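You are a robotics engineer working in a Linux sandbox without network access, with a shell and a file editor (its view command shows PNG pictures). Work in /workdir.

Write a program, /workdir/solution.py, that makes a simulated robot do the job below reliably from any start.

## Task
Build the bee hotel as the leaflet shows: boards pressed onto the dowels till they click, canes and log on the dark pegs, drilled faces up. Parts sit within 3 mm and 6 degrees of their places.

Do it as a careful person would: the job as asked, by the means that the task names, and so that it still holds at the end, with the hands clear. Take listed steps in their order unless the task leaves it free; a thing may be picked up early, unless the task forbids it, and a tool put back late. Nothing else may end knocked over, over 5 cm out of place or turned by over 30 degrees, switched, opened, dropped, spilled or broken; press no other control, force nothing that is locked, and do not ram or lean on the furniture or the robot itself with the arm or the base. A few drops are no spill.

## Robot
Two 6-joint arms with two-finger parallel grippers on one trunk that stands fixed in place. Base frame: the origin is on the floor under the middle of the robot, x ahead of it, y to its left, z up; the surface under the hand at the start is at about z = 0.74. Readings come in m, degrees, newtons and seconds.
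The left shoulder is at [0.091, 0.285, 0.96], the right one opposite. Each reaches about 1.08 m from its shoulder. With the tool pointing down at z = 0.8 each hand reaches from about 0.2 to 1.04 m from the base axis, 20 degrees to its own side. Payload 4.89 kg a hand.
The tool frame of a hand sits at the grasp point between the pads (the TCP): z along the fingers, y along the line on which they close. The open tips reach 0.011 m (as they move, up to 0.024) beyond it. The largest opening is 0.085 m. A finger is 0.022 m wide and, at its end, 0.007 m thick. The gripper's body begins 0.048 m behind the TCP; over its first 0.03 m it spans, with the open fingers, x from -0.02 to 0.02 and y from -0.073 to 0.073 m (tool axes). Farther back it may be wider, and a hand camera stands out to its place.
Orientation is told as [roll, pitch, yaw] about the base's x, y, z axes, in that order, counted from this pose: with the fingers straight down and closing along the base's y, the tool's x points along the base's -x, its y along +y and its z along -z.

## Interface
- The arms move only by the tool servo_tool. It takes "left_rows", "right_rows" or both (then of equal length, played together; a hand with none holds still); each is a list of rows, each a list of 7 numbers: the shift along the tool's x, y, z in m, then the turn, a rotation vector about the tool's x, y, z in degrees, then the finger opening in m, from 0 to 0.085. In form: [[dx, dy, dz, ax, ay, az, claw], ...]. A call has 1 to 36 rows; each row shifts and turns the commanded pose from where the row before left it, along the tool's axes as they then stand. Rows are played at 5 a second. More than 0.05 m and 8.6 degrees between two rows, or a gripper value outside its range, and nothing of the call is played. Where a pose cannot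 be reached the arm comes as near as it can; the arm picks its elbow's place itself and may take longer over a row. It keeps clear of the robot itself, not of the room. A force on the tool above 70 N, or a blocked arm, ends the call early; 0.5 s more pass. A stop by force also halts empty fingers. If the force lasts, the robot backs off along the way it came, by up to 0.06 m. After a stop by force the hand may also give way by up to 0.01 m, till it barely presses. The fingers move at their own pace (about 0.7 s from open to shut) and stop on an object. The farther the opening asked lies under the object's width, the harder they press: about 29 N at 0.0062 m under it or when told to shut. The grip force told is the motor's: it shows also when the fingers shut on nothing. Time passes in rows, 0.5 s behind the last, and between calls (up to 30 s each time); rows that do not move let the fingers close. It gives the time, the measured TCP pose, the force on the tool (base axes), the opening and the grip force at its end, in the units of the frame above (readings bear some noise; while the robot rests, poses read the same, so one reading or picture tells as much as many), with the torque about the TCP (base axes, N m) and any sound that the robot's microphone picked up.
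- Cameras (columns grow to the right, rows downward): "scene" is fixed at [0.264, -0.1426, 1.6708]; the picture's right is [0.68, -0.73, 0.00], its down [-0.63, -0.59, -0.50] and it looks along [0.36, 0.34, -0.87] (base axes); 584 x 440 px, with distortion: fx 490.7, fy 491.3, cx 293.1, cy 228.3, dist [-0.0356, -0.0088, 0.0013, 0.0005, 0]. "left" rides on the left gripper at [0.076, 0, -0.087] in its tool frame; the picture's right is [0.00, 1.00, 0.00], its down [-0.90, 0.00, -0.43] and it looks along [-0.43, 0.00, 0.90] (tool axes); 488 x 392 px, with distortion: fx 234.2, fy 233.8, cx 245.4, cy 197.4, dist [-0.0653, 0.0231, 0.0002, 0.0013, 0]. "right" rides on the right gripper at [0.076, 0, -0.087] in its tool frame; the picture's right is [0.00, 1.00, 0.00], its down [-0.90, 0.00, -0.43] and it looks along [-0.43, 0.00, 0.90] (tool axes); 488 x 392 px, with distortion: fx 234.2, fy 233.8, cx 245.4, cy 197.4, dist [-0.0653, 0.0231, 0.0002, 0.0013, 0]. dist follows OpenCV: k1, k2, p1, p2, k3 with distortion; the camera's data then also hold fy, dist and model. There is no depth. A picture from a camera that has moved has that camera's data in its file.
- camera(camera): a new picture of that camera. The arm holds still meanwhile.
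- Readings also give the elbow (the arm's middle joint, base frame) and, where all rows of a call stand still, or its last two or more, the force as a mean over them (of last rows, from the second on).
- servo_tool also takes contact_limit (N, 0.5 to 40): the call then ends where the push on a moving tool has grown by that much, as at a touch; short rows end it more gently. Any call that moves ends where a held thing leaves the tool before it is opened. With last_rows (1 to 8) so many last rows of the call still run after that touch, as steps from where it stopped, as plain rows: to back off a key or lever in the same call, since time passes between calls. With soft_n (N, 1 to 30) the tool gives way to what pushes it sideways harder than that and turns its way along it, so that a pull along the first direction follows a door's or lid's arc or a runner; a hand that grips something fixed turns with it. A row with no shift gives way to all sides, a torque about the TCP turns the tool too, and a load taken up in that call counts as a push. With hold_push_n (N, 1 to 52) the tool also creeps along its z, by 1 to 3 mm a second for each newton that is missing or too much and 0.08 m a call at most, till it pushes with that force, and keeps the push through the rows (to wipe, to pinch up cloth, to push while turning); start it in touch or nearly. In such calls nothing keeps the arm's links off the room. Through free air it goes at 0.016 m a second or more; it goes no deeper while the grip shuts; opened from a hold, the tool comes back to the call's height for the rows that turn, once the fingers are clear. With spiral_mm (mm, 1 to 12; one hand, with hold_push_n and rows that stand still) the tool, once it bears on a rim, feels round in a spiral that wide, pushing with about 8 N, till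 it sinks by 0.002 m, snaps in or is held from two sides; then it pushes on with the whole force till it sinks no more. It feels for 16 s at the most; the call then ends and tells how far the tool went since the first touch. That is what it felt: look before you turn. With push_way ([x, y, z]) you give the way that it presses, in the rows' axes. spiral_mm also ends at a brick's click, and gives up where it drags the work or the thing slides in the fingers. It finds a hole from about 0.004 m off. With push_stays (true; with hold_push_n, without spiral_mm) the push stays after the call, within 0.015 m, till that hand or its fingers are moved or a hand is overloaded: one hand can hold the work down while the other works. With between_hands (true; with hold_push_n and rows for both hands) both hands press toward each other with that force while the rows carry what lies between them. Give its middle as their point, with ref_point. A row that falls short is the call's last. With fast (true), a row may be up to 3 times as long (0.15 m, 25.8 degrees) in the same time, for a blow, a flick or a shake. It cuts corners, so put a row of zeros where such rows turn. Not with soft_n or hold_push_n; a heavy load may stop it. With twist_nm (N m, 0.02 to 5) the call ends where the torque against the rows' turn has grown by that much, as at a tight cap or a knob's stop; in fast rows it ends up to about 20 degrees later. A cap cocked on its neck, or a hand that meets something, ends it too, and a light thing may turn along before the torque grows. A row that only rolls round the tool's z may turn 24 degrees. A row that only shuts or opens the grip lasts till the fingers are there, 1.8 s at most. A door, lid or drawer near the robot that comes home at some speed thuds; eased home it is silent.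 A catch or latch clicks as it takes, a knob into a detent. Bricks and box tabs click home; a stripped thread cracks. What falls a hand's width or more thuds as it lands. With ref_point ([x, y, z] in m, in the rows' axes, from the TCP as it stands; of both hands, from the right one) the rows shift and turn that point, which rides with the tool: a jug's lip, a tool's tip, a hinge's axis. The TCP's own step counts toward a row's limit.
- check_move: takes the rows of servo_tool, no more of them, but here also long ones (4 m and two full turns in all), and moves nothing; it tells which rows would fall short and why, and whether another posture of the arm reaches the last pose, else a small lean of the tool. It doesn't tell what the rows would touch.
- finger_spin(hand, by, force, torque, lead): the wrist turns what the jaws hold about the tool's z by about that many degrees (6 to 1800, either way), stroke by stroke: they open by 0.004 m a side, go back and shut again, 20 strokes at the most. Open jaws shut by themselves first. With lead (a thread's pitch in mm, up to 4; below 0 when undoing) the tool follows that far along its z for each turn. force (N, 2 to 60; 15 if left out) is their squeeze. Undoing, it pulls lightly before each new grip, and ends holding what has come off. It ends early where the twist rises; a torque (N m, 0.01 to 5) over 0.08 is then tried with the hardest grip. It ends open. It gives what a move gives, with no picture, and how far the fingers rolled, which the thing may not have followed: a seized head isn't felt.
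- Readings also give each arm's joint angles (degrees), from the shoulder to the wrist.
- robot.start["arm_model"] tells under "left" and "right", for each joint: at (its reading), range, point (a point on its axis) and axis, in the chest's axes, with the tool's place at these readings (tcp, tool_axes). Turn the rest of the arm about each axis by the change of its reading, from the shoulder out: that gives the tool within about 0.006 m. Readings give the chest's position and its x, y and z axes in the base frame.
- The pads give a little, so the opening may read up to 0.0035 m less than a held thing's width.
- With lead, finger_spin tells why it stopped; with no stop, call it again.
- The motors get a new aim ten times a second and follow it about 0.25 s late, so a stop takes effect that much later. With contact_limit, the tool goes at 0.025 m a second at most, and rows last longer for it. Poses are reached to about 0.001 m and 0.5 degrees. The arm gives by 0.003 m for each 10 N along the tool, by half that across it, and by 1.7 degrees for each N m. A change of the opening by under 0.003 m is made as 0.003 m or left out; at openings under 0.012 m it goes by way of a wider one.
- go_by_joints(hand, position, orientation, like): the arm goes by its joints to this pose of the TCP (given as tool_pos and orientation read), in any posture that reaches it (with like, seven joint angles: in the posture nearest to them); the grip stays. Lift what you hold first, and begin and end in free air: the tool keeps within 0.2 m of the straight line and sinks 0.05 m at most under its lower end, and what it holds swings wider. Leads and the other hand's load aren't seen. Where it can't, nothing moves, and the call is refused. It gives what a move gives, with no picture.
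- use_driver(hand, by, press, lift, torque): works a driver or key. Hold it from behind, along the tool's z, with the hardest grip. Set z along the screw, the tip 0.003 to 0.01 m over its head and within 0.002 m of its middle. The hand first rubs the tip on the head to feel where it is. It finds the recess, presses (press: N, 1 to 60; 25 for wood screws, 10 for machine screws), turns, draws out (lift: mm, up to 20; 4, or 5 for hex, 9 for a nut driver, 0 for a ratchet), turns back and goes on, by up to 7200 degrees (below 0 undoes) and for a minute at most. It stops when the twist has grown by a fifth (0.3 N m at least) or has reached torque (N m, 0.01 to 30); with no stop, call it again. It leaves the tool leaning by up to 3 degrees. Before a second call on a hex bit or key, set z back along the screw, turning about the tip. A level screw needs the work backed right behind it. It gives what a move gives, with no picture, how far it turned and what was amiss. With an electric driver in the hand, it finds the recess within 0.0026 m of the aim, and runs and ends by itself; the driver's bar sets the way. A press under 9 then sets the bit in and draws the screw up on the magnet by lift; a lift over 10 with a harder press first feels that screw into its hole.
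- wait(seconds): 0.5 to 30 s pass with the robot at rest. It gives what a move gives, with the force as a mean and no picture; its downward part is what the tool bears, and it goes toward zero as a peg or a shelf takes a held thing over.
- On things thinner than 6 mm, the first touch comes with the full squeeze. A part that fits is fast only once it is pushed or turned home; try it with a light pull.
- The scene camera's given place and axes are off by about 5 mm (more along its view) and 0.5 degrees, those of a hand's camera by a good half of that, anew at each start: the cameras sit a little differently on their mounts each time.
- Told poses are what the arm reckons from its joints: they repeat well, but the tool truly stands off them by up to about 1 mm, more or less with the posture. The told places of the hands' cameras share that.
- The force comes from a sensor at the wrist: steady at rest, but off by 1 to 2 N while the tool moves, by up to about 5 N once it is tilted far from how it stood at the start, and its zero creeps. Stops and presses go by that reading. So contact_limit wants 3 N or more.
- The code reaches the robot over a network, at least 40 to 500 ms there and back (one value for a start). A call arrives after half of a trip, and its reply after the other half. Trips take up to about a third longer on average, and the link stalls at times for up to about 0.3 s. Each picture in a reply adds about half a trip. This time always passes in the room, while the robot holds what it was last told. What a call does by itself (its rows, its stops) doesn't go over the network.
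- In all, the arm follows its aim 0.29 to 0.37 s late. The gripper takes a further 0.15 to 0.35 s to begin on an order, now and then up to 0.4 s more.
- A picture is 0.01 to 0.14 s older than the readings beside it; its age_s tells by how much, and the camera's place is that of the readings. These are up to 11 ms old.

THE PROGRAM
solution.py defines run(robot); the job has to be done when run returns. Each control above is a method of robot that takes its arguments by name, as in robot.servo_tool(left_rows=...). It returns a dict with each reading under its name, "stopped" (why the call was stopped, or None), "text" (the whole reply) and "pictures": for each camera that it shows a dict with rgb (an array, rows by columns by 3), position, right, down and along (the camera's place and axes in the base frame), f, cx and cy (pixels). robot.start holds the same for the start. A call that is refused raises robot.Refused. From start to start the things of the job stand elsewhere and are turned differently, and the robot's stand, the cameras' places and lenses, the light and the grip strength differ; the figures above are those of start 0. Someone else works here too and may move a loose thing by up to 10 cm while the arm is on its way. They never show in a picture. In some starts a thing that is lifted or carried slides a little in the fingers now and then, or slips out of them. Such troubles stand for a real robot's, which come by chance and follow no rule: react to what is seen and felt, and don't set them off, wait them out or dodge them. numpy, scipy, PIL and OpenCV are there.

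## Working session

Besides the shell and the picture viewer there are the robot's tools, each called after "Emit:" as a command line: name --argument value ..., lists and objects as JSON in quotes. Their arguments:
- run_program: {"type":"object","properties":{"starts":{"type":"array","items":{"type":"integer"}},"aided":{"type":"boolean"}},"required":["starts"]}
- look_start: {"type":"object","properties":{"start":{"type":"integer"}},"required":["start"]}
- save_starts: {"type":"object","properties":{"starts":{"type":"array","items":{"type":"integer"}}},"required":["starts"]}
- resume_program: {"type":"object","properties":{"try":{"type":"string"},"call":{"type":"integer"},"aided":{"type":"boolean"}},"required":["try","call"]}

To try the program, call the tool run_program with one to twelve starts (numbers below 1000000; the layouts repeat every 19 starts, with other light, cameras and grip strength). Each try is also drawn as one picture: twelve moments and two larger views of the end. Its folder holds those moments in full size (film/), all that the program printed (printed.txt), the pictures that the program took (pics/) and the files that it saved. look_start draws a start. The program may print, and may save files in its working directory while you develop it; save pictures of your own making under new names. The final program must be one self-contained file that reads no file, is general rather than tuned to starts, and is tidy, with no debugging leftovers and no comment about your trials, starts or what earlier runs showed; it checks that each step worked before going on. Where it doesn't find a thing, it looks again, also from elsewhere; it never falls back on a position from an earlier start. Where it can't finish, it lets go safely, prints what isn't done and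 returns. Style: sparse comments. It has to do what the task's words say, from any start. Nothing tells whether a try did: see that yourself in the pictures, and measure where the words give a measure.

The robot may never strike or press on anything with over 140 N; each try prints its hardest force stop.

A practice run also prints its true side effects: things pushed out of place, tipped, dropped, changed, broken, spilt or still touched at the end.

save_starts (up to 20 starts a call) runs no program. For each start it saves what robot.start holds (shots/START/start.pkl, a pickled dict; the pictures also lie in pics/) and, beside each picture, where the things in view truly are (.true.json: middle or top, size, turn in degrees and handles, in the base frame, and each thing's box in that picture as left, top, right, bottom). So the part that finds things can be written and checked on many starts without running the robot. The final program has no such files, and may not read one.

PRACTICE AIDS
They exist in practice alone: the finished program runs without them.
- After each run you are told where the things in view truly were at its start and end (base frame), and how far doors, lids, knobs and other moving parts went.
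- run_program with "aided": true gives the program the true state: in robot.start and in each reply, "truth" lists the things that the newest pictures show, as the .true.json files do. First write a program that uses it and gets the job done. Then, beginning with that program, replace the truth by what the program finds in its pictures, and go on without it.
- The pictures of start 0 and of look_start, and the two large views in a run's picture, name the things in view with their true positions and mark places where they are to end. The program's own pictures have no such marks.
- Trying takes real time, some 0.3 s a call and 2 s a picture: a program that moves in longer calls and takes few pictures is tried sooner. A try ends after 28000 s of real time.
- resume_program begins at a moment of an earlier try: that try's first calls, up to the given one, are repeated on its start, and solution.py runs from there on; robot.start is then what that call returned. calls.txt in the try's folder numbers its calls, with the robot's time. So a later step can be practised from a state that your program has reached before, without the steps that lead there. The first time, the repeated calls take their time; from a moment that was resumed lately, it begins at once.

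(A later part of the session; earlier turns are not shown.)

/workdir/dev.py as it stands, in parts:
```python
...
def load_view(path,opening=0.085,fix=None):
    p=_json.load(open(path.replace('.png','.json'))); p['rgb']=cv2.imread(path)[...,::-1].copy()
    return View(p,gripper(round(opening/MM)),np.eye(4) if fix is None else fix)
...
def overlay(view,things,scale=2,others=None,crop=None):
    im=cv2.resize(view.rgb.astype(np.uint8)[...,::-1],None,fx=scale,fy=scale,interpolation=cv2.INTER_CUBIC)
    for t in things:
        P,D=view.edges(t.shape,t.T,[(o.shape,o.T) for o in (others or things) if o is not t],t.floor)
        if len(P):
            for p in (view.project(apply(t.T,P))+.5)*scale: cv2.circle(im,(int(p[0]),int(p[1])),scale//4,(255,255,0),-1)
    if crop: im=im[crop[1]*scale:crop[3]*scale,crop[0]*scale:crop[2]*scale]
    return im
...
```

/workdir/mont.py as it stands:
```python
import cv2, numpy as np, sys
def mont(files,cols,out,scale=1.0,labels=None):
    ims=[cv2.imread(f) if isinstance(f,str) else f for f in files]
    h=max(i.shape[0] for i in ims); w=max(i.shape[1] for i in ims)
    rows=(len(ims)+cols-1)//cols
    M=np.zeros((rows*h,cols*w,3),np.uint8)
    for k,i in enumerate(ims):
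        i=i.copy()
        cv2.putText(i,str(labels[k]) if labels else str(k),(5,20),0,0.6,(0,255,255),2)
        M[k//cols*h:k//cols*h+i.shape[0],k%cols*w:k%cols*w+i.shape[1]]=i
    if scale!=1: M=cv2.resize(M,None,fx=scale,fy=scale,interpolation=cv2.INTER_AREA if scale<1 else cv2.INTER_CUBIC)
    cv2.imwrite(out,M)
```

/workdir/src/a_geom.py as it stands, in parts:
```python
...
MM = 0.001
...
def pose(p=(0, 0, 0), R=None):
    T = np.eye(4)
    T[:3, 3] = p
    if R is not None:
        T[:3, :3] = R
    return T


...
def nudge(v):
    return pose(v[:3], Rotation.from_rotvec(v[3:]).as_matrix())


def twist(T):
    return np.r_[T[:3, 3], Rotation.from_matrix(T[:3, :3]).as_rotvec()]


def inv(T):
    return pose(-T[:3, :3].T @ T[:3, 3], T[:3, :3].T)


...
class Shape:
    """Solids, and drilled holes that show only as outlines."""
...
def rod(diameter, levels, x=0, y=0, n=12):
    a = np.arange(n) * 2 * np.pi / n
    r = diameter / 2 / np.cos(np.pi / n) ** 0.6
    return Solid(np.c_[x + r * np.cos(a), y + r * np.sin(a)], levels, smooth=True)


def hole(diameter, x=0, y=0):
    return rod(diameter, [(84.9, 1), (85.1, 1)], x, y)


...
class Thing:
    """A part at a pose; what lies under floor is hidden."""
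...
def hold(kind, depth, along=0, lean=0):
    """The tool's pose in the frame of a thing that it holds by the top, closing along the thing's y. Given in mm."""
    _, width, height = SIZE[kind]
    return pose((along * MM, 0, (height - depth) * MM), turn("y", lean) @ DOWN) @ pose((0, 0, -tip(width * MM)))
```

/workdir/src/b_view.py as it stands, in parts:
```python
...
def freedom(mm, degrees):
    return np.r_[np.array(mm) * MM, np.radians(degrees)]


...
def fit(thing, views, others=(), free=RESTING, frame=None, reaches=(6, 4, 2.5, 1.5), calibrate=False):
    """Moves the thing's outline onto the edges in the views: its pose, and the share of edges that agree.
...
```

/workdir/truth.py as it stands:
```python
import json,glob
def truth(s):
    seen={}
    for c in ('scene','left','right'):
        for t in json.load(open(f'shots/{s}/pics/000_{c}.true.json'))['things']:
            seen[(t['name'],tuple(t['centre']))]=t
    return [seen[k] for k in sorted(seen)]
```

```bash
cd /workdir && cat src/e_job.py dev.py lib.py
```

```text
# ---------------------------------------------------------------- the job

SLACK = 18
TRIES = 6
LOOKOUTS = {
    "right": ((0.6, -0.02), (0.8, -0.02), (0.8, -0.24), (0.6, -0.24)),
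    "left": ((0.6, 0.58), (0.8, 0.56), (0.8, 0.34), (0.8, 0.12), (0.6, 0.12), (0.6, 0.34)),
}

Grasp = collections.namedtuple("Grasp", "cost arm thing hold")


def turns(kind):
    """The turns about its own upright that leave a part the same."""
    return [flat(0, 0, 0, a) for a in range(0, 360, 15 if kind in ROUND else 90 if kind == "block" else 180)]


def levelled(T, like):
    """The pose like, moved and turned on the level as far as T is."""
    R = turn("z", heading((T[:3, :3] @ like[:3, :3].T)[:, 0]))
    return pose((*T[:2, 3], like[2, 3]), R @ like[:3, :3])


class Job:
    def __init__(self, robot):
        self.left, self.right = Arm(robot, "left"), Arm(robot, "right")
        self.hotel, self.clutter = None, None
        self.loose, self.built = [], []

    # ------------------------------------------------------------ getting about

    def travel(self, arm, T):
        """Goes up, over everything and down to T, with the other arm out of the way."""
        other = self.right if arm is self.left else self.left
        if np.linalg.norm(other.T[:3, 3] - other.rest[:3, 3]) > 0.02:
            other.go(other.above(other.T), other.rest)
        arm.go(arm.above(arm.T), arm.above(T))
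        if arm.T[2, 3] > T[2, 3] + 3 * MM:
            arm.lower(T)

    def views(self, arm, poses):
        return [self.travel(arm, T) or arm.look() for T in poses if T is not None]

    # ------------------------------------------------------------ finding things

    def survey(self):
        """Looks over the bench for the hotel and for all parts that are not built in."""
        for shift, yaw in ((0, 0), (0.05, 30), (-0.05, -30)):
            views = []
            for arm in (self.right, self.left):
                poses = [pose((x - abs(shift), y + shift, 1.05), facing(yaw)) for x, y in LOOKOUTS[arm.name]]
                views += self.views(arm, poses)
            first = self.hotel is None
            if not self.find_hotel(views[4:] if first else views, BENCH) or first and not self.calibrate():
                continue
            self.clutter, self.loose = clutter(views), []
            wanted = collections.Counter(step.kind for step in STEPS[len(self.built):])
            for kind, count in wanted.items():
                self.loose += detect(kind, count, views, [self.hotel] + self.loose)
            if len(self.loose) == wanted.total():
                return
        if self.hotel is None:
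            raise Trouble("the back board is not to be seen")

    def find_hotel(self, views, area):
        """Finds the hotel by its back board or by the last board that was built in."""
        shape = self.hotel.shape if self.hotel else SHAPES["back"]
        marks = [("back", np.eye(4))] + [(s.kind, s.place) for s in self.built if s.kind in DOWEL_SPAN][-1:]
        rated = []
        for kind, place in marks:
            for _, T in candidates(kind, pose((TABLE + PLATE) * UP), COLOURS[kind], views, area, 4):
                for flip in (0,) if kind == "back" else (0, 180):
                    hotel = Thing("back", T @ flat(0, 0, 0, flip) @ inv(place), shape=shape)
                    T_fit, share = fit(hotel, views, reaches=(6, 4, 3, 2))
                    hotel.T = levelled(T_fit, hotel.T)
                    rated.append((share, hotel))
        share, hotel = max(rated, key=lambda r: r[0], default=(0, None))
        note("find_hotel", [round(r[0], 2) for r in rated])  #dev
        if share > 0.55:
            self.hotel = hotel
        return share > 0.55

    def calibrate(self):
        """Corrects the poses of both hand cameras on the back board."""
        for arm, sights in ((self.left, ((-75, 0), (0, -12), (0, 15), (90, 0))), (self.right, ((-30, 0), (30, 10)))):
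            poses = [arm.viewpoint(self.hotel.T[:3, 3], yaw, 0.25, lean) for yaw, lean in sights]
            free = RESTING if arm is self.left else RESTING / 1000
            T, share = fit(self.hotel, self.views(arm, poses), free=free, reaches=(8, 6, 4, 3, 2, 1.5), calibrate=True)
            note("calibrate", arm.name, show(T), share, tshow(arm.fix))  #dev
            if share < 0.6:
                arm.fix[:], self.hotel = np.eye(4), None
                return False
            self.hotel.T = levelled(T, self.hotel.T)
        return True

    def sight_hotel(self, view):
        """Takes the hotel's pose from a view of the left hand. Returns whether it still stands about where it stood."""
        T, share = fit(self.hotel, [view], self.loose)
        note("hotel", show(T), share)  #dev
        if share < 0.6:
            middle = self.hotel.T[:3, 3]
            views = self.views(self.left, [self.left.viewpoint(middle, yaw, 0.33) for yaw in (-45, 0, 45)])
            if not self.find_hotel(views, middle[:2] + [[-0.26], [0.26]]):
                raise Trouble("the hotel is not where it was")
            return False
        moved = np.linalg.norm(apply(T, self.hotel.shape.corners) - apply(self.hotel.T, self.hotel.shape.corners), axis=1)
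        self.hotel.T = levelled(T, self.hotel.T)
        return moved.max() < 4 * MM

    def sight_load(self, arm, view):
        """Takes from a view whether the load has slid in the fingers."""
        kind, H = arm.load
        bare = copy.copy(view)
        bare.hand = gripper(round(arm.opening / MM))
        thing = Thing(kind, view.tool @ H)
        T, share = fit(thing, [bare], [self.hotel], HELD, view.tool @ pose((0, 0, 0.015)))
        corners = thing.shape.corners
        pixels = np.linalg.norm(view.project(apply(T, corners)) - view.project(apply(thing.T, corners)), axis=1).max()
        note("load", tshow(inv(thing.T) @ T), share, "px", pixels)  #dev

    # ------------------------------------------------------------ fetching

    def cost(self, arm, T, width, thing=None):
        """How awkward a grasp pose is; inf where it is out of reach or the hand has no room."""
        if not arm.reaches(T, raised(T, 0.135)):
            return np.inf
        hand = gripper(width + SLACK, True)
        near = [t for t in self.loose + [self.hotel] if t is not thing and np.linalg.norm(t.middle - T[:3, 3]) < 0.25]
        P = apply(T, hand.wire)
        room = min([gap(hand, T, t.shape, t.T) for t in near] + [P[:, 2].min() - TABLE])
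        if room < 2 * MM:
            return np.inf
        inside = self.within(P)
        risk = np.mean((inside > 0) & (P[:, 2] < TABLE + 0.1 + inside))
        spare, _, roll = arm.posture(raised(T, 0.135))
        lean = angle(T[:3, 2], -UP)
        return abs(roll) / 120 + lean / 20 + max(0.008 - room, 0) * 300 + max(0.04 - spare, 0) * 20 + risk * 10

    def within(self, P):
        cells = ((P[:, :2] - BENCH[0]) / CELL).astype(int).clip(0, np.array(self.clutter.shape) - 1)
        return self.clutter[tuple(cells.T)]

    def grasps(self, things, arms, holds):
        """All workable grasps, the best first."""
        found = []
        for thing, arm, grip in itertools.product(things, arms, holds):
            for spin in turns(thing.kind):
                cost = self.cost(arm, thing.T @ spin @ grip, SIZE[thing.kind][1], thing)
                if np.isfinite(cost):
                    found.append(Grasp(cost, arm, thing, spin @ grip))
        return sorted(found, key=lambda g: g.cost)

    def pick(self, grasp, grip):
        _, arm, thing, tool = grasp
        width = SIZE[thing.kind][1] * MM
        arm.claw = min(width + SLACK * MM, OPEN)
        self.travel(arm, arm.above(thing.T @ tool))
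        T, share = fit(thing, [arm.look()], self.loose + [self.hotel])
        note("pick", arm.name, thing.kind, show(T), share, tshow(inv(thing.T) @ T))  #dev
        if share < 0.55 or np.linalg.norm(T[:3, 3] - thing.T[:3, 3]) > 0.01:
            raise Trouble(f"the {thing.kind} is not where it was")
        thing.T = levelled(T, thing.T)
        arm.go(arm.above(thing.T @ tool))
        arm.lower(thing.T @ tool)
        H = inv(grip)
        H[[0, 2], 3] += (apply(inv(arm.T), apply(thing.T @ tool, (0, 0, 0))))[[0, 2]]
        tilt = twist(inv(arm.T) @ thing.T @ tool)[4]
        H = nudge(np.array([0, 0, 0, 0, tilt, 0])) @ H
        arm.grip(0)
        if abs(arm.opening - width) > 4 * MM:
            raise Trouble(f"the {arm.name} hand did not get hold of the {thing.kind}")
        arm.load = Load(thing.kind, H)
        self.loose.remove(thing)
        arm.go(raised(arm.T, 0.03), pace=0.008)

    def set_down(self, arm):
        """Stands the load on a free spot of the table from which the left hand can take it."""
        kind, H = arm.load
        width, corners = SIZE[kind][1], SHAPES[kind].wire[::5]
        spots = grid(BENCH, TABLE, 0.015).reshape(-1, 3)
        spots = spots[self.within(spots) < -0.025]
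        options = []
        for P in spots:
            for yaw in (0, -40, 40, -80, 80, 180):
                T = flat(*P, heading(P - arm.base) + yaw)
                if arm.reaches(raised(T, 0.135) @ inv(H)) and self.left.reaches(raised(T, 0.135) @ hold(kind, 20), spare=0.04):
                    room = -self.within(apply(T, corners)).max()
                    far = np.linalg.norm(P - self.hotel.T[:3, 3]) + np.linalg.norm(P - arm.T[:3, 3])
                    if room > 0.015:
                        options.append((far - 10 * min(room, 0.045) + abs(arm.posture(T @ inv(H))[2]) / 500, T))
        for _, T in sorted(options, key=lambda o: o[0]):
            thing = Thing(kind, T)
            if min(gap(thing.shape, T, t.shape, t.T) for t in self.loose + [self.hotel]) < 0.028:
                continue
            if np.isfinite(self.cost(arm, T @ inv(H), width)) and self.grasps([thing], [self.left], [hold(kind, 28)]):
                break
        else:
            raise Trouble(f"there is no room to stand the {kind}")
        note("set_down", show(T))  #dev
        self.travel(arm, raised(T, 0.012) @ inv(H))
        arm.feel(0.02, 3)
        thing.T = levelled(arm.T @ H, T)
        arm.release(0.016)
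        self.loose.append(thing)
        arm.go(arm.above(arm.T), pace=0.02)

    def fetch(self, step):
        """Gets a part for the step into the left hand, by way of the table where it stands too far off."""
        for _ in range(3):
            things = [t for t in self.loose if t.kind == step.kind]
            if not things:
                raise Trouble(f"no {step.kind} is to be seen")
            grip = hold(step.kind, step.depth, step.along)
            flip = min((0, 180), key=lambda a: abs(self.left.posture(self.hotel.T @ step.place @ flat(0, 0, 0, a) @ grip)[2]))
            grip = hold(step.kind, step.depth, -step.along if flip else step.along)
            direct = self.grasps(things, [self.left], [grip])
            if direct:
                return self.pick(direct[0], grip)
            for leans in ((0,), (-15, 15), (-30, 30), (-45, 45)):
                holds = [hold(step.kind, 28, 0, lean) for lean in leans]
                options = [(g, h) for h in holds for g in self.grasps(things, [self.left, self.right], [h])]
                if options:
                    break
            else:
                raise Trouble(f"the {step.kind} is out of reach")
            grasp, grip = min(options, key=lambda o: o[0].cost)
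            self.pick(grasp, grip)
            self.set_down(grasp.arm)
        raise Trouble(f"the {step.kind} could not be brought near")

    # ------------------------------------------------------------ building

    def goal(self, step, height=0.0, aside=0):
        """The left tool's pose with its load that high over its place."""
        H = self.left.load.H
        poses = [self.hotel.T @ pose(aside * step.aside + height * UP) @ step.place @ flat(0, 0, 0, a) @ inv(H) for a in (0, 180)]
        if step.along:
            return min(poses, key=lambda T: (T[:3, 3] @ self.hotel.T[:3, 1]))
        return min(poses, key=lambda T: abs(self.left.posture(T)[2]))

    def height(self):
        """How high the left hand's load is over the back board."""
        return (self.left.T @ self.left.load.H)[2, 3] - self.hotel.T[2, 3]

    def insert(self, step):
        arm = self.left
        hand = gripper(SIZE[step.kind][1] + 5, True)
        free = next(z for z in np.arange(0, 0.05, MM) if gap(hand, self.goal(step, z), self.hotel.shape, self.hotel.T) > 0.8 * MM)
        entry = max(free, 0.073 if step.kind == "block" else PIN + 0.003)
        for _ in range(4):
            self.travel(arm, arm.above(self.goal(step, 0, 1)))
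            view = arm.look()
            if not self.sight_hotel(view):
                continue
            self.sight_load(arm, view)
            arm.go(arm.above(self.goal(step, 0, 1)))
            arm.lower(self.goal(step, entry + 0.002, 1))
            view = arm.look()
            if self.sight_hotel(view):
                self.sight_load(arm, view)
                break
        else:
            raise Trouble("the hotel does not stand still")
        arm.align(self.goal(step, entry), arm.load.H[:3, 3])
        note("aligned", tshow(inv(self.goal(step, entry) @ arm.load.H) @ arm.T @ arm.load.H), "free", free)  #dev
        if entry > free:
            end = free if free else -0.003
            touched = arm.feel(self.height() - end, 6)
            note("felt", touched, self.height() * 1000, arm.force)  #dev
            if self.height() > free + 0.008:
                arm.push(10, spiral_mm=3)
                note("spiral", self.height() * 1000, arm.force)  #dev
                if self.height() > free + 0.008:
                    arm.feel(self.height() - end, 8)
                    note("felt", touched, self.height() * 1000, arm.force)  #dev
            if self.height() > free + 0.008:
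                arm.go(raised(arm.T, entry - self.height()), pace=0.008)
                raise Trouble(f"the {step.kind} does not go in")
        arm.release(0.005)
        arm.go(raised(arm.T, (step.depth + 5) * MM), pace=0.008)

    def press(self, step):
        """Presses a board with the shut fingers till it clicks."""
        arm = self.left
        arm.grip(0)
        top = self.hotel.T @ step.place
        options = [top @ pose((0, y * MM, 0)) @ flat(0, 0, 0, a) @ pose((0, 0, SIZE[step.kind][2] * MM + tip(0)), DOWN) for y in (0, -6, 6) for a in (0, 90, 180, 270)]
        options = [T for T in options if gap(gripper(0, True), T, self.hotel.shape, self.hotel.T) > 1.5 * MM and arm.reaches(T)]
        T = min(options, key=lambda T: angle(T[:3, 0], arm.T[:3, 0]) / 90 + np.linalg.norm(T[:2, 3] - top[:2, 3]) * 100)
        arm.go(raised(T, max(arm.T[2, 3] - T[2, 3], 0.022)))
        arm.feel(arm.T[2, 3] - T[2, 3] + 0.004)
        note("press touch", (arm.T[2, 3] - T[2, 3]) * 1000)  #dev
        if arm.T[2, 3] - T[2, 3] > 0.008:
            raise Trouble(f"the {step.kind} stands on its dowels")
        for force in (28, 40):
            arm.push(force)
            note("pressed", force, (arm.T[2, 3] - T[2, 3]) * 1000, arm.snaps)  #dev
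            if arm.snaps:
                break
        arm.go(raised(arm.T, 0.02), pace=0.01)

    def confirm(self, step):
        arm = self.left
        arm.claw = OPEN
        arm.go(arm.above(arm.T))
        view = arm.look()
        before = self.hotel.shape
        self.hotel.shape = before.joined(SHAPES[step.kind], step.place)
        self.sight_hotel(view)
        thing = Thing(step.kind, self.hotel.T @ step.place, TABLE + PLATE)
        T, share = fit(thing, [view], [Thing("back", self.hotel.T, shape=before)], SEATED, thing.T)
        note("confirm", tshow(inv(thing.T) @ T), share)  #dev

    def build(self):
        self.survey()
        for step in STEPS[len(self.built):]:
            note("=====", len(self.built), step.kind)  #dev
            self.fetch(step)
            self.left.snaps = 0
            self.insert(step)
            if step.kind in DOWEL_SPAN:
                self.press(step)
            self.confirm(step)
            self.built.append(step)


def run(robot):
    Job(robot).build()
import json as _json
def load_view(path,opening=0.085,fix=None):
    p=_json.load(open(path.replace('.png','.json'))); p['rgb']=cv2.imread(path)[...,::-1].copy()
    return View(p,gripper(round(opening/MM)),np.eye(4) if fix is None else fix)
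def from_truth(t):
    kind=[k for k in SHAPES if k in t['name']][0]
    c=t['centre']
    if kind=='back': return Thing(kind,flat(c[0],c[1],TABLE+PLATE,t['yaw']))
    return Thing(kind,flat(c[0],c[1],t['foot_top_z'][0],t['yaw']+(90 if kind=='side' else 0)),0.772 if kind in DOWEL_SPAN else t['foot_top_z'][0])
def overlay(view,things,scale=2,others=None,crop=None):
    im=cv2.resize(view.rgb.astype(np.uint8)[...,::-1],None,fx=scale,fy=scale,interpolation=cv2.INTER_CUBIC)
    for t in things:
        P,D=view.edges(t.shape,t.T,[(o.shape,o.T) for o in (others or things) if o is not t],t.floor)
        if len(P):
            for p in (view.project(apply(t.T,P))+.5)*scale: cv2.circle(im,(int(p[0]),int(p[1])),scale//4,(255,255,0),-1)
    if crop: im=im[crop[1]*scale:crop[3]*scale,crop[0]*scale:crop[2]*scale]
    return im
def show(T):
    e=Rotation.from_matrix(T[:3,:3]).as_euler('xyz',degrees=True)
    return '[%.1f %.1f %.1f | %.2f %.2f %.2f]'%(*T[:3,3]*1000,*e)
def tshow(T):
    v=twist(T); return '[%.2f %.2f %.2f | %.2f %.2f %.2f]'%(*v[:3]*1000,*np.degrees(v[3:]))
def note(*a):
    print('   ',*[round(x,3) if isinstance(x,(float,np.floating)) else x for x in a])
def log_reply(arm,reply):
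    extra=[l[:170] for l in reply['text'].split('\n') if l and not l.startswith(('left','right','clock','chest'))]
    if extra: print('      >',reply.get('clock'),arm.name,extra)
import glob as _g
for _f in sorted(_g.glob('/workdir/src/*.py'))+['/workdir/dev.py']: exec(compile(open(_f).read(),_f,'exec'))
from mont import mont
from truth import truth
import glob,time,pickle
np.set_printoptions(suppress=True,precision=4,linewidth=160)
```

View /workdir/start0/pics/000_scene.png

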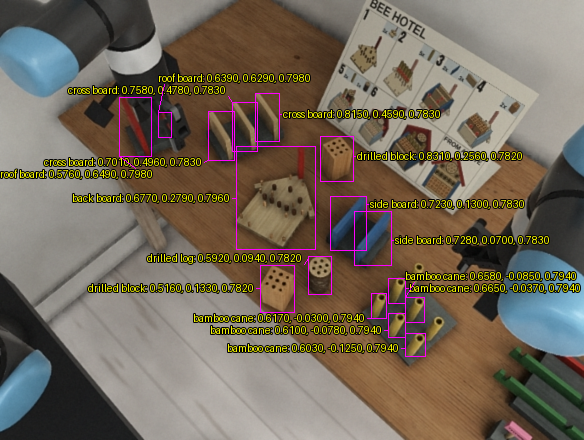

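```bash
cd /workdir && cat mont.py truth.py exp5.py; ls runs runs/011_start1 runs/011_start1/film; cat runs/011_start1/printed.txt | cut -c1-220 | tail -60
```

```text
import cv2, numpy as np, sys
def mont(files,cols,out,scale=1.0,labels=None):
    ims=[cv2.imread(f) if isinstance(f,str) else f for f in files]
    h=max(i.shape[0] for i in ims); w=max(i.shape[1] for i in ims)
    rows=(len(ims)+cols-1)//cols
    M=np.zeros((rows*h,cols*w,3),np.uint8)
    for k,i in enumerate(ims):
        i=i.copy()
        cv2.putText(i,str(labels[k]) if labels else str(k),(5,20),0,0.6,(0,255,255),2)
        M[k//cols*h:k//cols*h+i.shape[0],k%cols*w:k%cols*w+i.shape[1]]=i
    if scale!=1: M=cv2.resize(M,None,fx=scale,fy=scale,interpolation=cv2.INTER_AREA if scale<1 else cv2.INTER_CUBIC)
    cv2.imwrite(out,M)
import json,glob
def truth(s):
    seen={}
    for c in ('scene','left','right'):
        for t in json.load(open(f'shots/{s}/pics/000_{c}.true.json'))['things']:
            seen[(t['name'],tuple(t['centre']))]=t
    return [seen[k] for k in sorted(seen)]
def run(robot):
    L=Arm(robot,'left')
    L.fix[:]=nudge(np.r_[np.array([0.54,-0.36,0.48])*MM,np.radians([-0.18,0.16,-0.13])])
    L.go(pose((0.7,0.3,0.95),facing(-40)))
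    rng=np.random.default_rng(0)
    T0=L.T.copy(); C=T0.copy()
    for i in range(14):
        r=np.r_[rng.integers(-1,2,3)*MM,rng.integers(-1,2,3)*0.5*(i>6)]
        C=C@nudge(np.r_[r[:3],np.radians(r[3:])]); L.play([r])
        print(i,np.round(r[:3]*1000,2),r[3:],tshow(inv(C)@L.T))
    t=Thing('cross',flat(0.6136,0.4276,0.748,-88.75),0.772)
    for depth in (7,7,10,10,13,13):
        L.claw=0.03; g=hold('cross',depth)
        L.go(L.above(L.T),L.above(t.T@g)); T,sh=fit(t,[L.look()]); t.T=levelled(T,t.T)
        L.lower(t.T@g); L.grip(0); G=L.T.copy()
        def see(tag):
            o=robot.camera(camera='left'); v=View(o['pictures']['left'],L.shape(),L.fix); h=Thing('cross',v.tool@inv(g))
            T,sh=fit(h,[v],free=freedom((1,1,1),(3,0.5,1)),frame=v.tool@pose((0,0,0.02)))
            print(depth,tag,tshow(inv(h.T)@T),round(sh,2),L.opening,[x['tilt'] for x in o['truth'] if 'cross' in x['name'] and x['centre'][2]>0.8])
        L.go(raised(L.T,0.03),pace=0.008); L.go(raised(L.T,0.1)); see('up')
        L.go(pose((0.6,0.2,0.95),facing(0))); see('away')
        L.go(raised(G,0.13)); see('back')
        L.go(raised(G,0.04)); L.align(raised(G,0.035),np.zeros(3)); L.feel(0.037); L.grip(0.03)
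runs:
002_start1
003_start0
004_start0
005_start0
006_start0
007_start0
008_start0
009_start0
010_start1
010_start2
010_start3
010_start4
010_start5
010_start6
011_start1
012_start1
013_start1
014_start1

runs/011_start1:
calls.txt
film
film.png
pics
printed.txt
solution.py

runs/011_start1/film:
00_0s.png
01_16s.png
02_32s.png
03_57s.png
04_96s.png
05_115s.png
06_130s.png
07_157s.png
08_188s.png
09_221s.png
10_266s.png
11_300s.png
    load [-6.02 0.11 -0.58 | 0.12 5.43 -0.01] 0.842 px 7.613
    aligned [-0.27 -0.21 -0.15 | -0.20 0.10 -0.05] free 0.0
    felt False -0.351 [-1.4  1.3  4.2]
    hotel [830.1 266.8 751.3 | 0.08 -0.03 4.31] 0.794
    confirm [-0.50 -0.01 -1.22 | 0.25 0.32 0.04] 0.661
    ===== 2 cane
    pick left cane [720.7 -81.7 751.9 | 0.03 0.01 -25.77] 0.681 [-0.73 -2.21 -0.20 | 0.04 -0.01 -21.44]
    hotel [830.4 267.2 751.8 | -0.01 -0.04 4.36] 0.808
    load [3.20 0.17 -6.00 | 0.28 2.05 -0.03] 0.875 px 2.801
    hotel [830.1 267.0 751.0 | 0.09 -0.00 4.32] 0.781
    load [0.66 -0.59 -4.33 | -0.26 2.76 -0.01] 0.863 px 2.681
    aligned [-0.79 -0.04 0.51 | 0.30 0.21 0.28] free 0.0
      > 188.1 left ["stopped in row 6 (left hand): the force on the tool changed by as much as was asked; the commanded pose now lies on the row's line, as far along as the tool got"]
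    felt True -0.092 [-0.4  1.3  0.2]
    hotel [829.7 267.0 751.3 | 0.06 -0.04 4.38] 0.763
    confirm [-0.28 0.66 -0.66 | 0.80 0.01 0.03] 0.566
    ===== 3 cane
    pick left cane [776.1 -43.1 752.1 | 0.01 0.00 -1.85] 0.766 [-1.45 -0.68 -0.07 | 0.01 0.00 -1.51]
    hotel [830.0 267.1 751.6 | 0.10 -0.02 4.41] 0.788
    load [3.87 0.04 -6.03 | 0.15 1.97 -0.01] 0.844 px 3.469
    hotel [829.7 267.0 751.1 | 0.08 -0.06 4.40] 0.807
    load [0.59 -0.38 -4.17 | -0.14 3.04 -0.01] 0.838 px 3.434
    aligned [0.98 -0.35 0.44 | 0.10 0.10 -0.00] free 0.0
      > 221.4 left ["stopped in row 6 (left hand): the force on the tool changed by as much as was asked; the commanded pose now lies on the row's line, as far along as the tool got"]
    felt True 0.239 [1.1 1.1 0.8]
    hotel [830.0 266.9 751.1 | 0.11 -0.00 4.31] 0.779
    confirm [-0.58 -0.01 -1.20 | 0.15 0.69 0.00] 0.673
    ===== 4 cane
    pick left cane [767.2 -90.9 751.9 | -0.00 0.02 -11.85] 0.762 [-1.07 -1.70 -0.14 | 0.01 0.01 -17.10]
    hotel [829.8 267.1 751.4 | 0.07 -0.05 4.41] 0.79
    load [2.69 0.27 -4.76 | 0.31 1.38 -0.01] 0.864 px 1.706
    hotel [829.6 267.0 750.7 | 0.07 -0.05 4.42] 0.774
    load [-5.53 -0.16 -1.10 | 0.09 4.70 -0.01] 0.873 px 7.262
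    aligned [-0.35 -0.76 0.75 | -0.20 0.20 0.08] free 0.0
    felt False -0.351 [0.  1.4 4.7]
    hotel [829.1 266.7 750.8 | 0.08 -0.05 4.30] 0.79
    confirm [-0.33 0.14 -0.73 | 0.25 -0.72 -0.01] 0.701
    ===== 5 cross
    pick left cross [613.6 427.6 748.1 | 0.00 0.02 91.25] 0.938 [-0.93 0.62 0.10 | 0.00 0.02 -0.23]
    hotel [828.9 266.5 751.5 | 0.09 0.03 4.29] 0.784
    load [-0.15 -0.14 1.05 | -0.01 -0.95 -0.24] 0.453 px 2.735
    hotel [829.1 266.6 751.2 | 0.10 -0.01 4.22] 0.73
    load [2.09 -0.48 -1.02 | -0.22 -0.83 -0.04] 0.719 px 2.607
    aligned [0.12 -0.43 0.20 | 0.00 0.31 -0.22] free 0.023
      > 299.8 left ["stopped in row 8 (left hand): the force on the tool changed by as much as was asked; the commanded pose now lies on the row's line, as far along as the tool got"]
    press touch 10.517
Traceback (most recent call last):
  File "solution.py", line 1041, in run
    Job(robot).build()
    ~~~~~~~~~~~~~~~~^^
  File "solution.py", line 1035, in build
    self.press(step)
    ~~~~~~~~~~^^^^^^
  File "solution.py", line 1007, in press
    raise Trouble(f"the {step.kind} stands on its dowels")
<run_path>.Trouble: the cross stands on its dowels
```

```bash
cd /workdir && wc -l src/*.py && ls runs/011_start1/pics | grep png | tail -22 | tr '\n' ' '; head -3 runs/014_start1/calls.txt | cut -c1-200; python3 -c "
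from mont import mont
import glob
f=sorted(glob.glob('runs/011_start1/pics/*_left.png'))[-7:-1]
f=sorted(glob.glob('runs/011_start1/pics/*_left.png'))[-6:]
mont(f,3,'tmp/m.png',1.0,[x[-12:-4] for x in f])"
```

```text
  292 src/a_geom.py
  139 src/b_view.py
  133 src/c_detect.py
  147 src/d_arm.py
  330 src/e_job.py
 1041 total
058_left.png 062_left.png 071_left.png 074_left.png 081_left.png 085_left.png 093_left.png 095_left.png 102_left.png 106_left.png 115_left.png 117_left.png 125_left.png 128_left.png 137_left.png 139_left.png 146_left.png 150_left.png 158_left.png 161_left.png 167_left.png 171_left.png 1 2.4 s servo_tool
2 3.5 s servo_tool
3 4.6 s servo_tool
```

View /workdir/tmp/m.png

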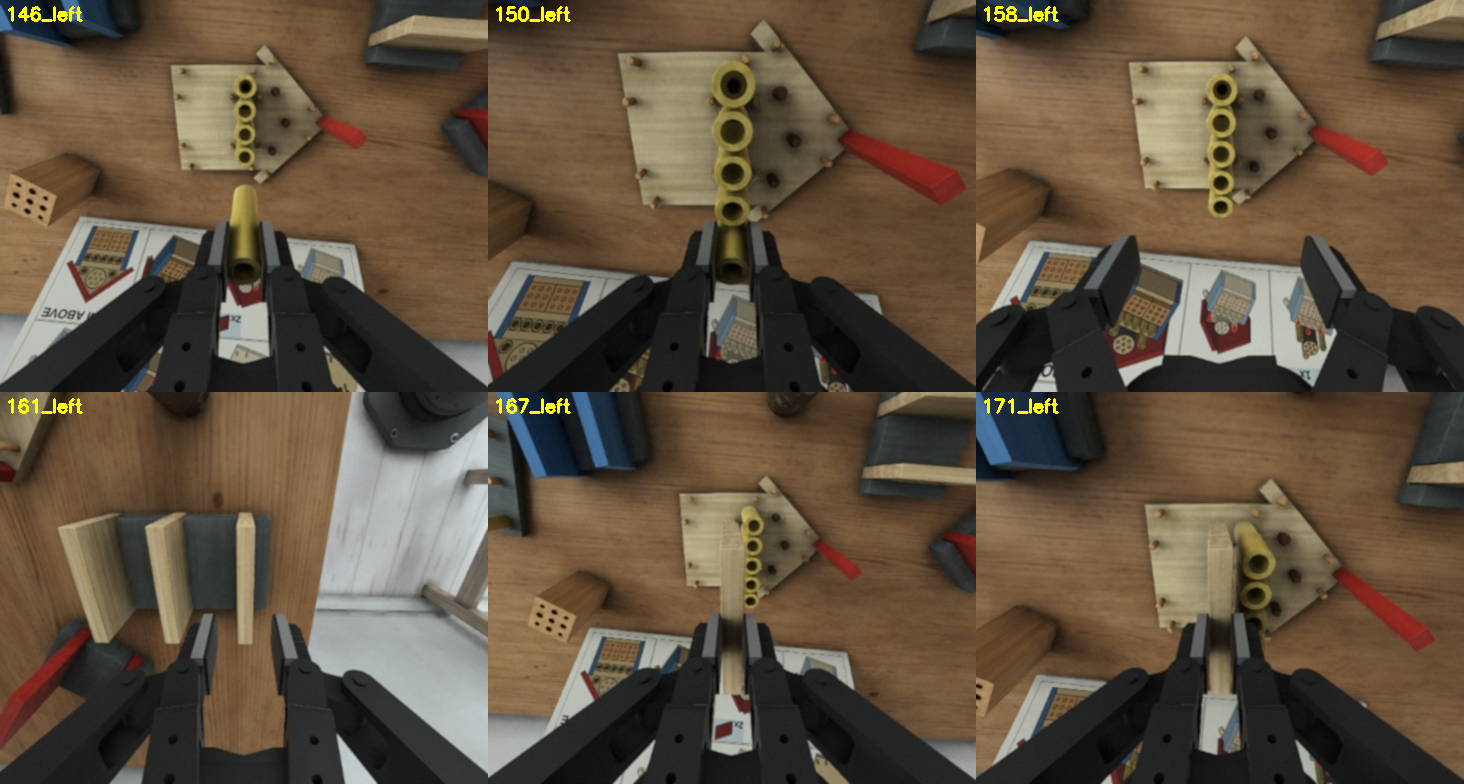

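```bash
cd /workdir && cat > t10.py <<'E'
from lib import *
fix=nudge(np.r_[np.array([0.54,-0.36,0.48])*MM,np.radians([-0.18,0.16,-0.13])])
ims=[]
for n in ('146','125','102'):
    v=load_view(f'runs/011_start1/pics/{n}_left.png',0.016,fix)
    t=Thing('cane',v.tool@inv(hold('cane',28)))
    ims.append(overlay(v,[],6,crop=(215,170,275,300)))
    ims.append(overlay(v,[t],6,crop=(215,170,275,300)))
mont(ims[:4],4,'tmp/m.png')
for t in truth(1): print(t['name'],{k:t[k] for k in t if k not in('name','box')}) if 'cane' in t['name'] or 'log' in t['name'] else 0
E
python3 t10.py | cut -c1-260 | sed -n '1p;6p'
```

```text
bamboo cane {'centre': [0.713, -0.128, 0.794], 'size': [0.018, 0.018, 0.085], 'yaw': -101.0, 'tilt': 0, 'foot_top_z': [0.752, 0.837]}
drilled log {'centre': [0.669, 0.284, 0.782], 'size': [0.044, 0.044, 0.085], 'yaw': -135.0, 'tilt': 0, 'foot_top_z': [0.74, 0.825]}
```

View /workdir/tmp/m.png

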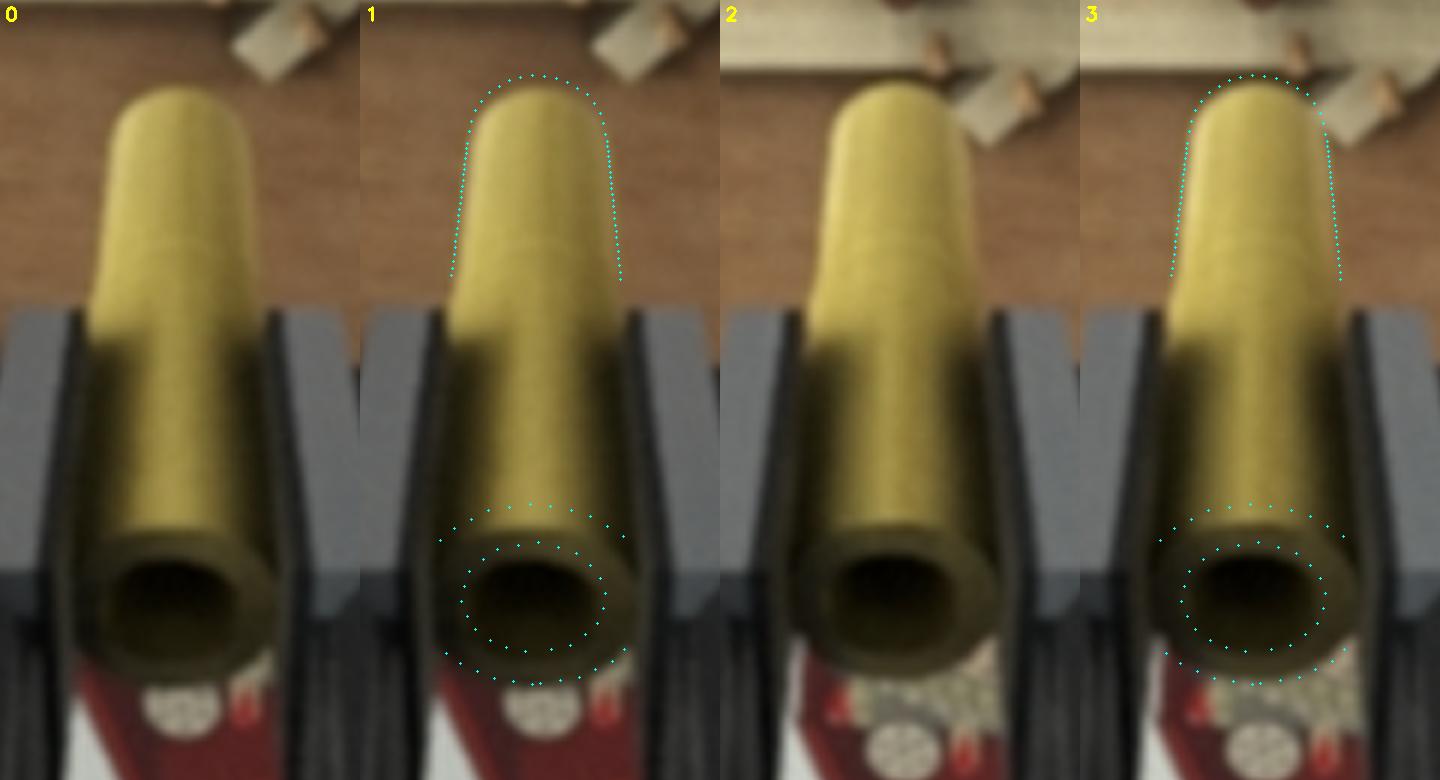

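```bash
cd /workdir && cat > t10.py <<'E'
from lib import *
fix=nudge(np.r_[np.array([0.54,-0.36,0.48])*MM,np.radians([-0.18,0.16,-0.13])])
vs=[load_view(f'runs/011_start1/pics/{n}_left.png',0.016,fix) for n in ('058','081','102','125','146')]
for D,d in ((18,11),(17.5,10),(17,10),(16.5,10),(16,10),(17,9.5),(16.5,9.5)):
    sh=Shape([rod(D,[(0,1),(85,1)],n=16)],[hole(d)])
    print(D,d,end=': ')
    for v in vs:
        t=Thing('cane',v.tool@inv(hold('cane',28)),shape=sh)
        T,s=fit(t,[v],free=freedom((4,0.5,4),(1,5,0.4)),frame=v.tool@pose((0,0,0.015)))
        w=twist(inv(t.T)@T); print('[%.1f %.1f %.1f %.2f]'%(w[0]*1e3,w[2]*1e3,np.degrees(w[4]),s),end=' ')
    print()
E
python3 t10.py
```

```text
18 11: [5.1 -5.5 -0.5 0.83] [2.1 -5.3 2.4 0.84] [2.7 -4.9 1.7 0.92] [2.9 -5.5 2.0 0.93] [2.9 -3.7 1.4 0.91] 
17.5 10: [4.3 -3.8 -1.0 0.74] [1.1 -3.4 1.7 0.80] [1.4 -2.2 0.7 0.87] [1.6 -2.8 1.1 0.93] [1.7 -1.5 0.7 0.92] 
17 10: [3.3 -2.1 -1.4 0.76] [0.6 -2.3 1.4 0.91] [0.7 -1.1 0.6 0.86] [0.9 -1.5 0.8 0.83] [1.0 -0.2 0.4 0.79] 
16.5 10: [2.4 -0.6 -1.7 0.84] [-0.4 -0.6 1.0 0.91] [-0.1 0.2 0.3 0.81] [0.1 -0.2 0.5 0.83] [0.8 0.5 0.1 0.88] 
16 10: [1.5 1.0 -2.0 0.83] [-1.5 1.3 0.6 0.87] [-1.0 1.7 -0.1 0.83] [-0.7 1.0 0.3 0.81] [-0.2 2.2 -0.3 0.87] 
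17 9.5: [3.3 -2.0 -1.5 0.70] [0.5 -2.0 1.2 0.80] [0.4 -0.4 0.1 0.74] [0.7 -1.1 0.5 0.75] [0.8 0.3 0.1 0.72] 
16.5 9.5: [2.3 -0.4 -1.8 0.78] [-0.4 -0.4 0.9 0.84] [-0.3 0.6 0.0 0.78] [-0.2 0.4 0.2 0.78] [0.7 0.7 0.0 0.87] 
```

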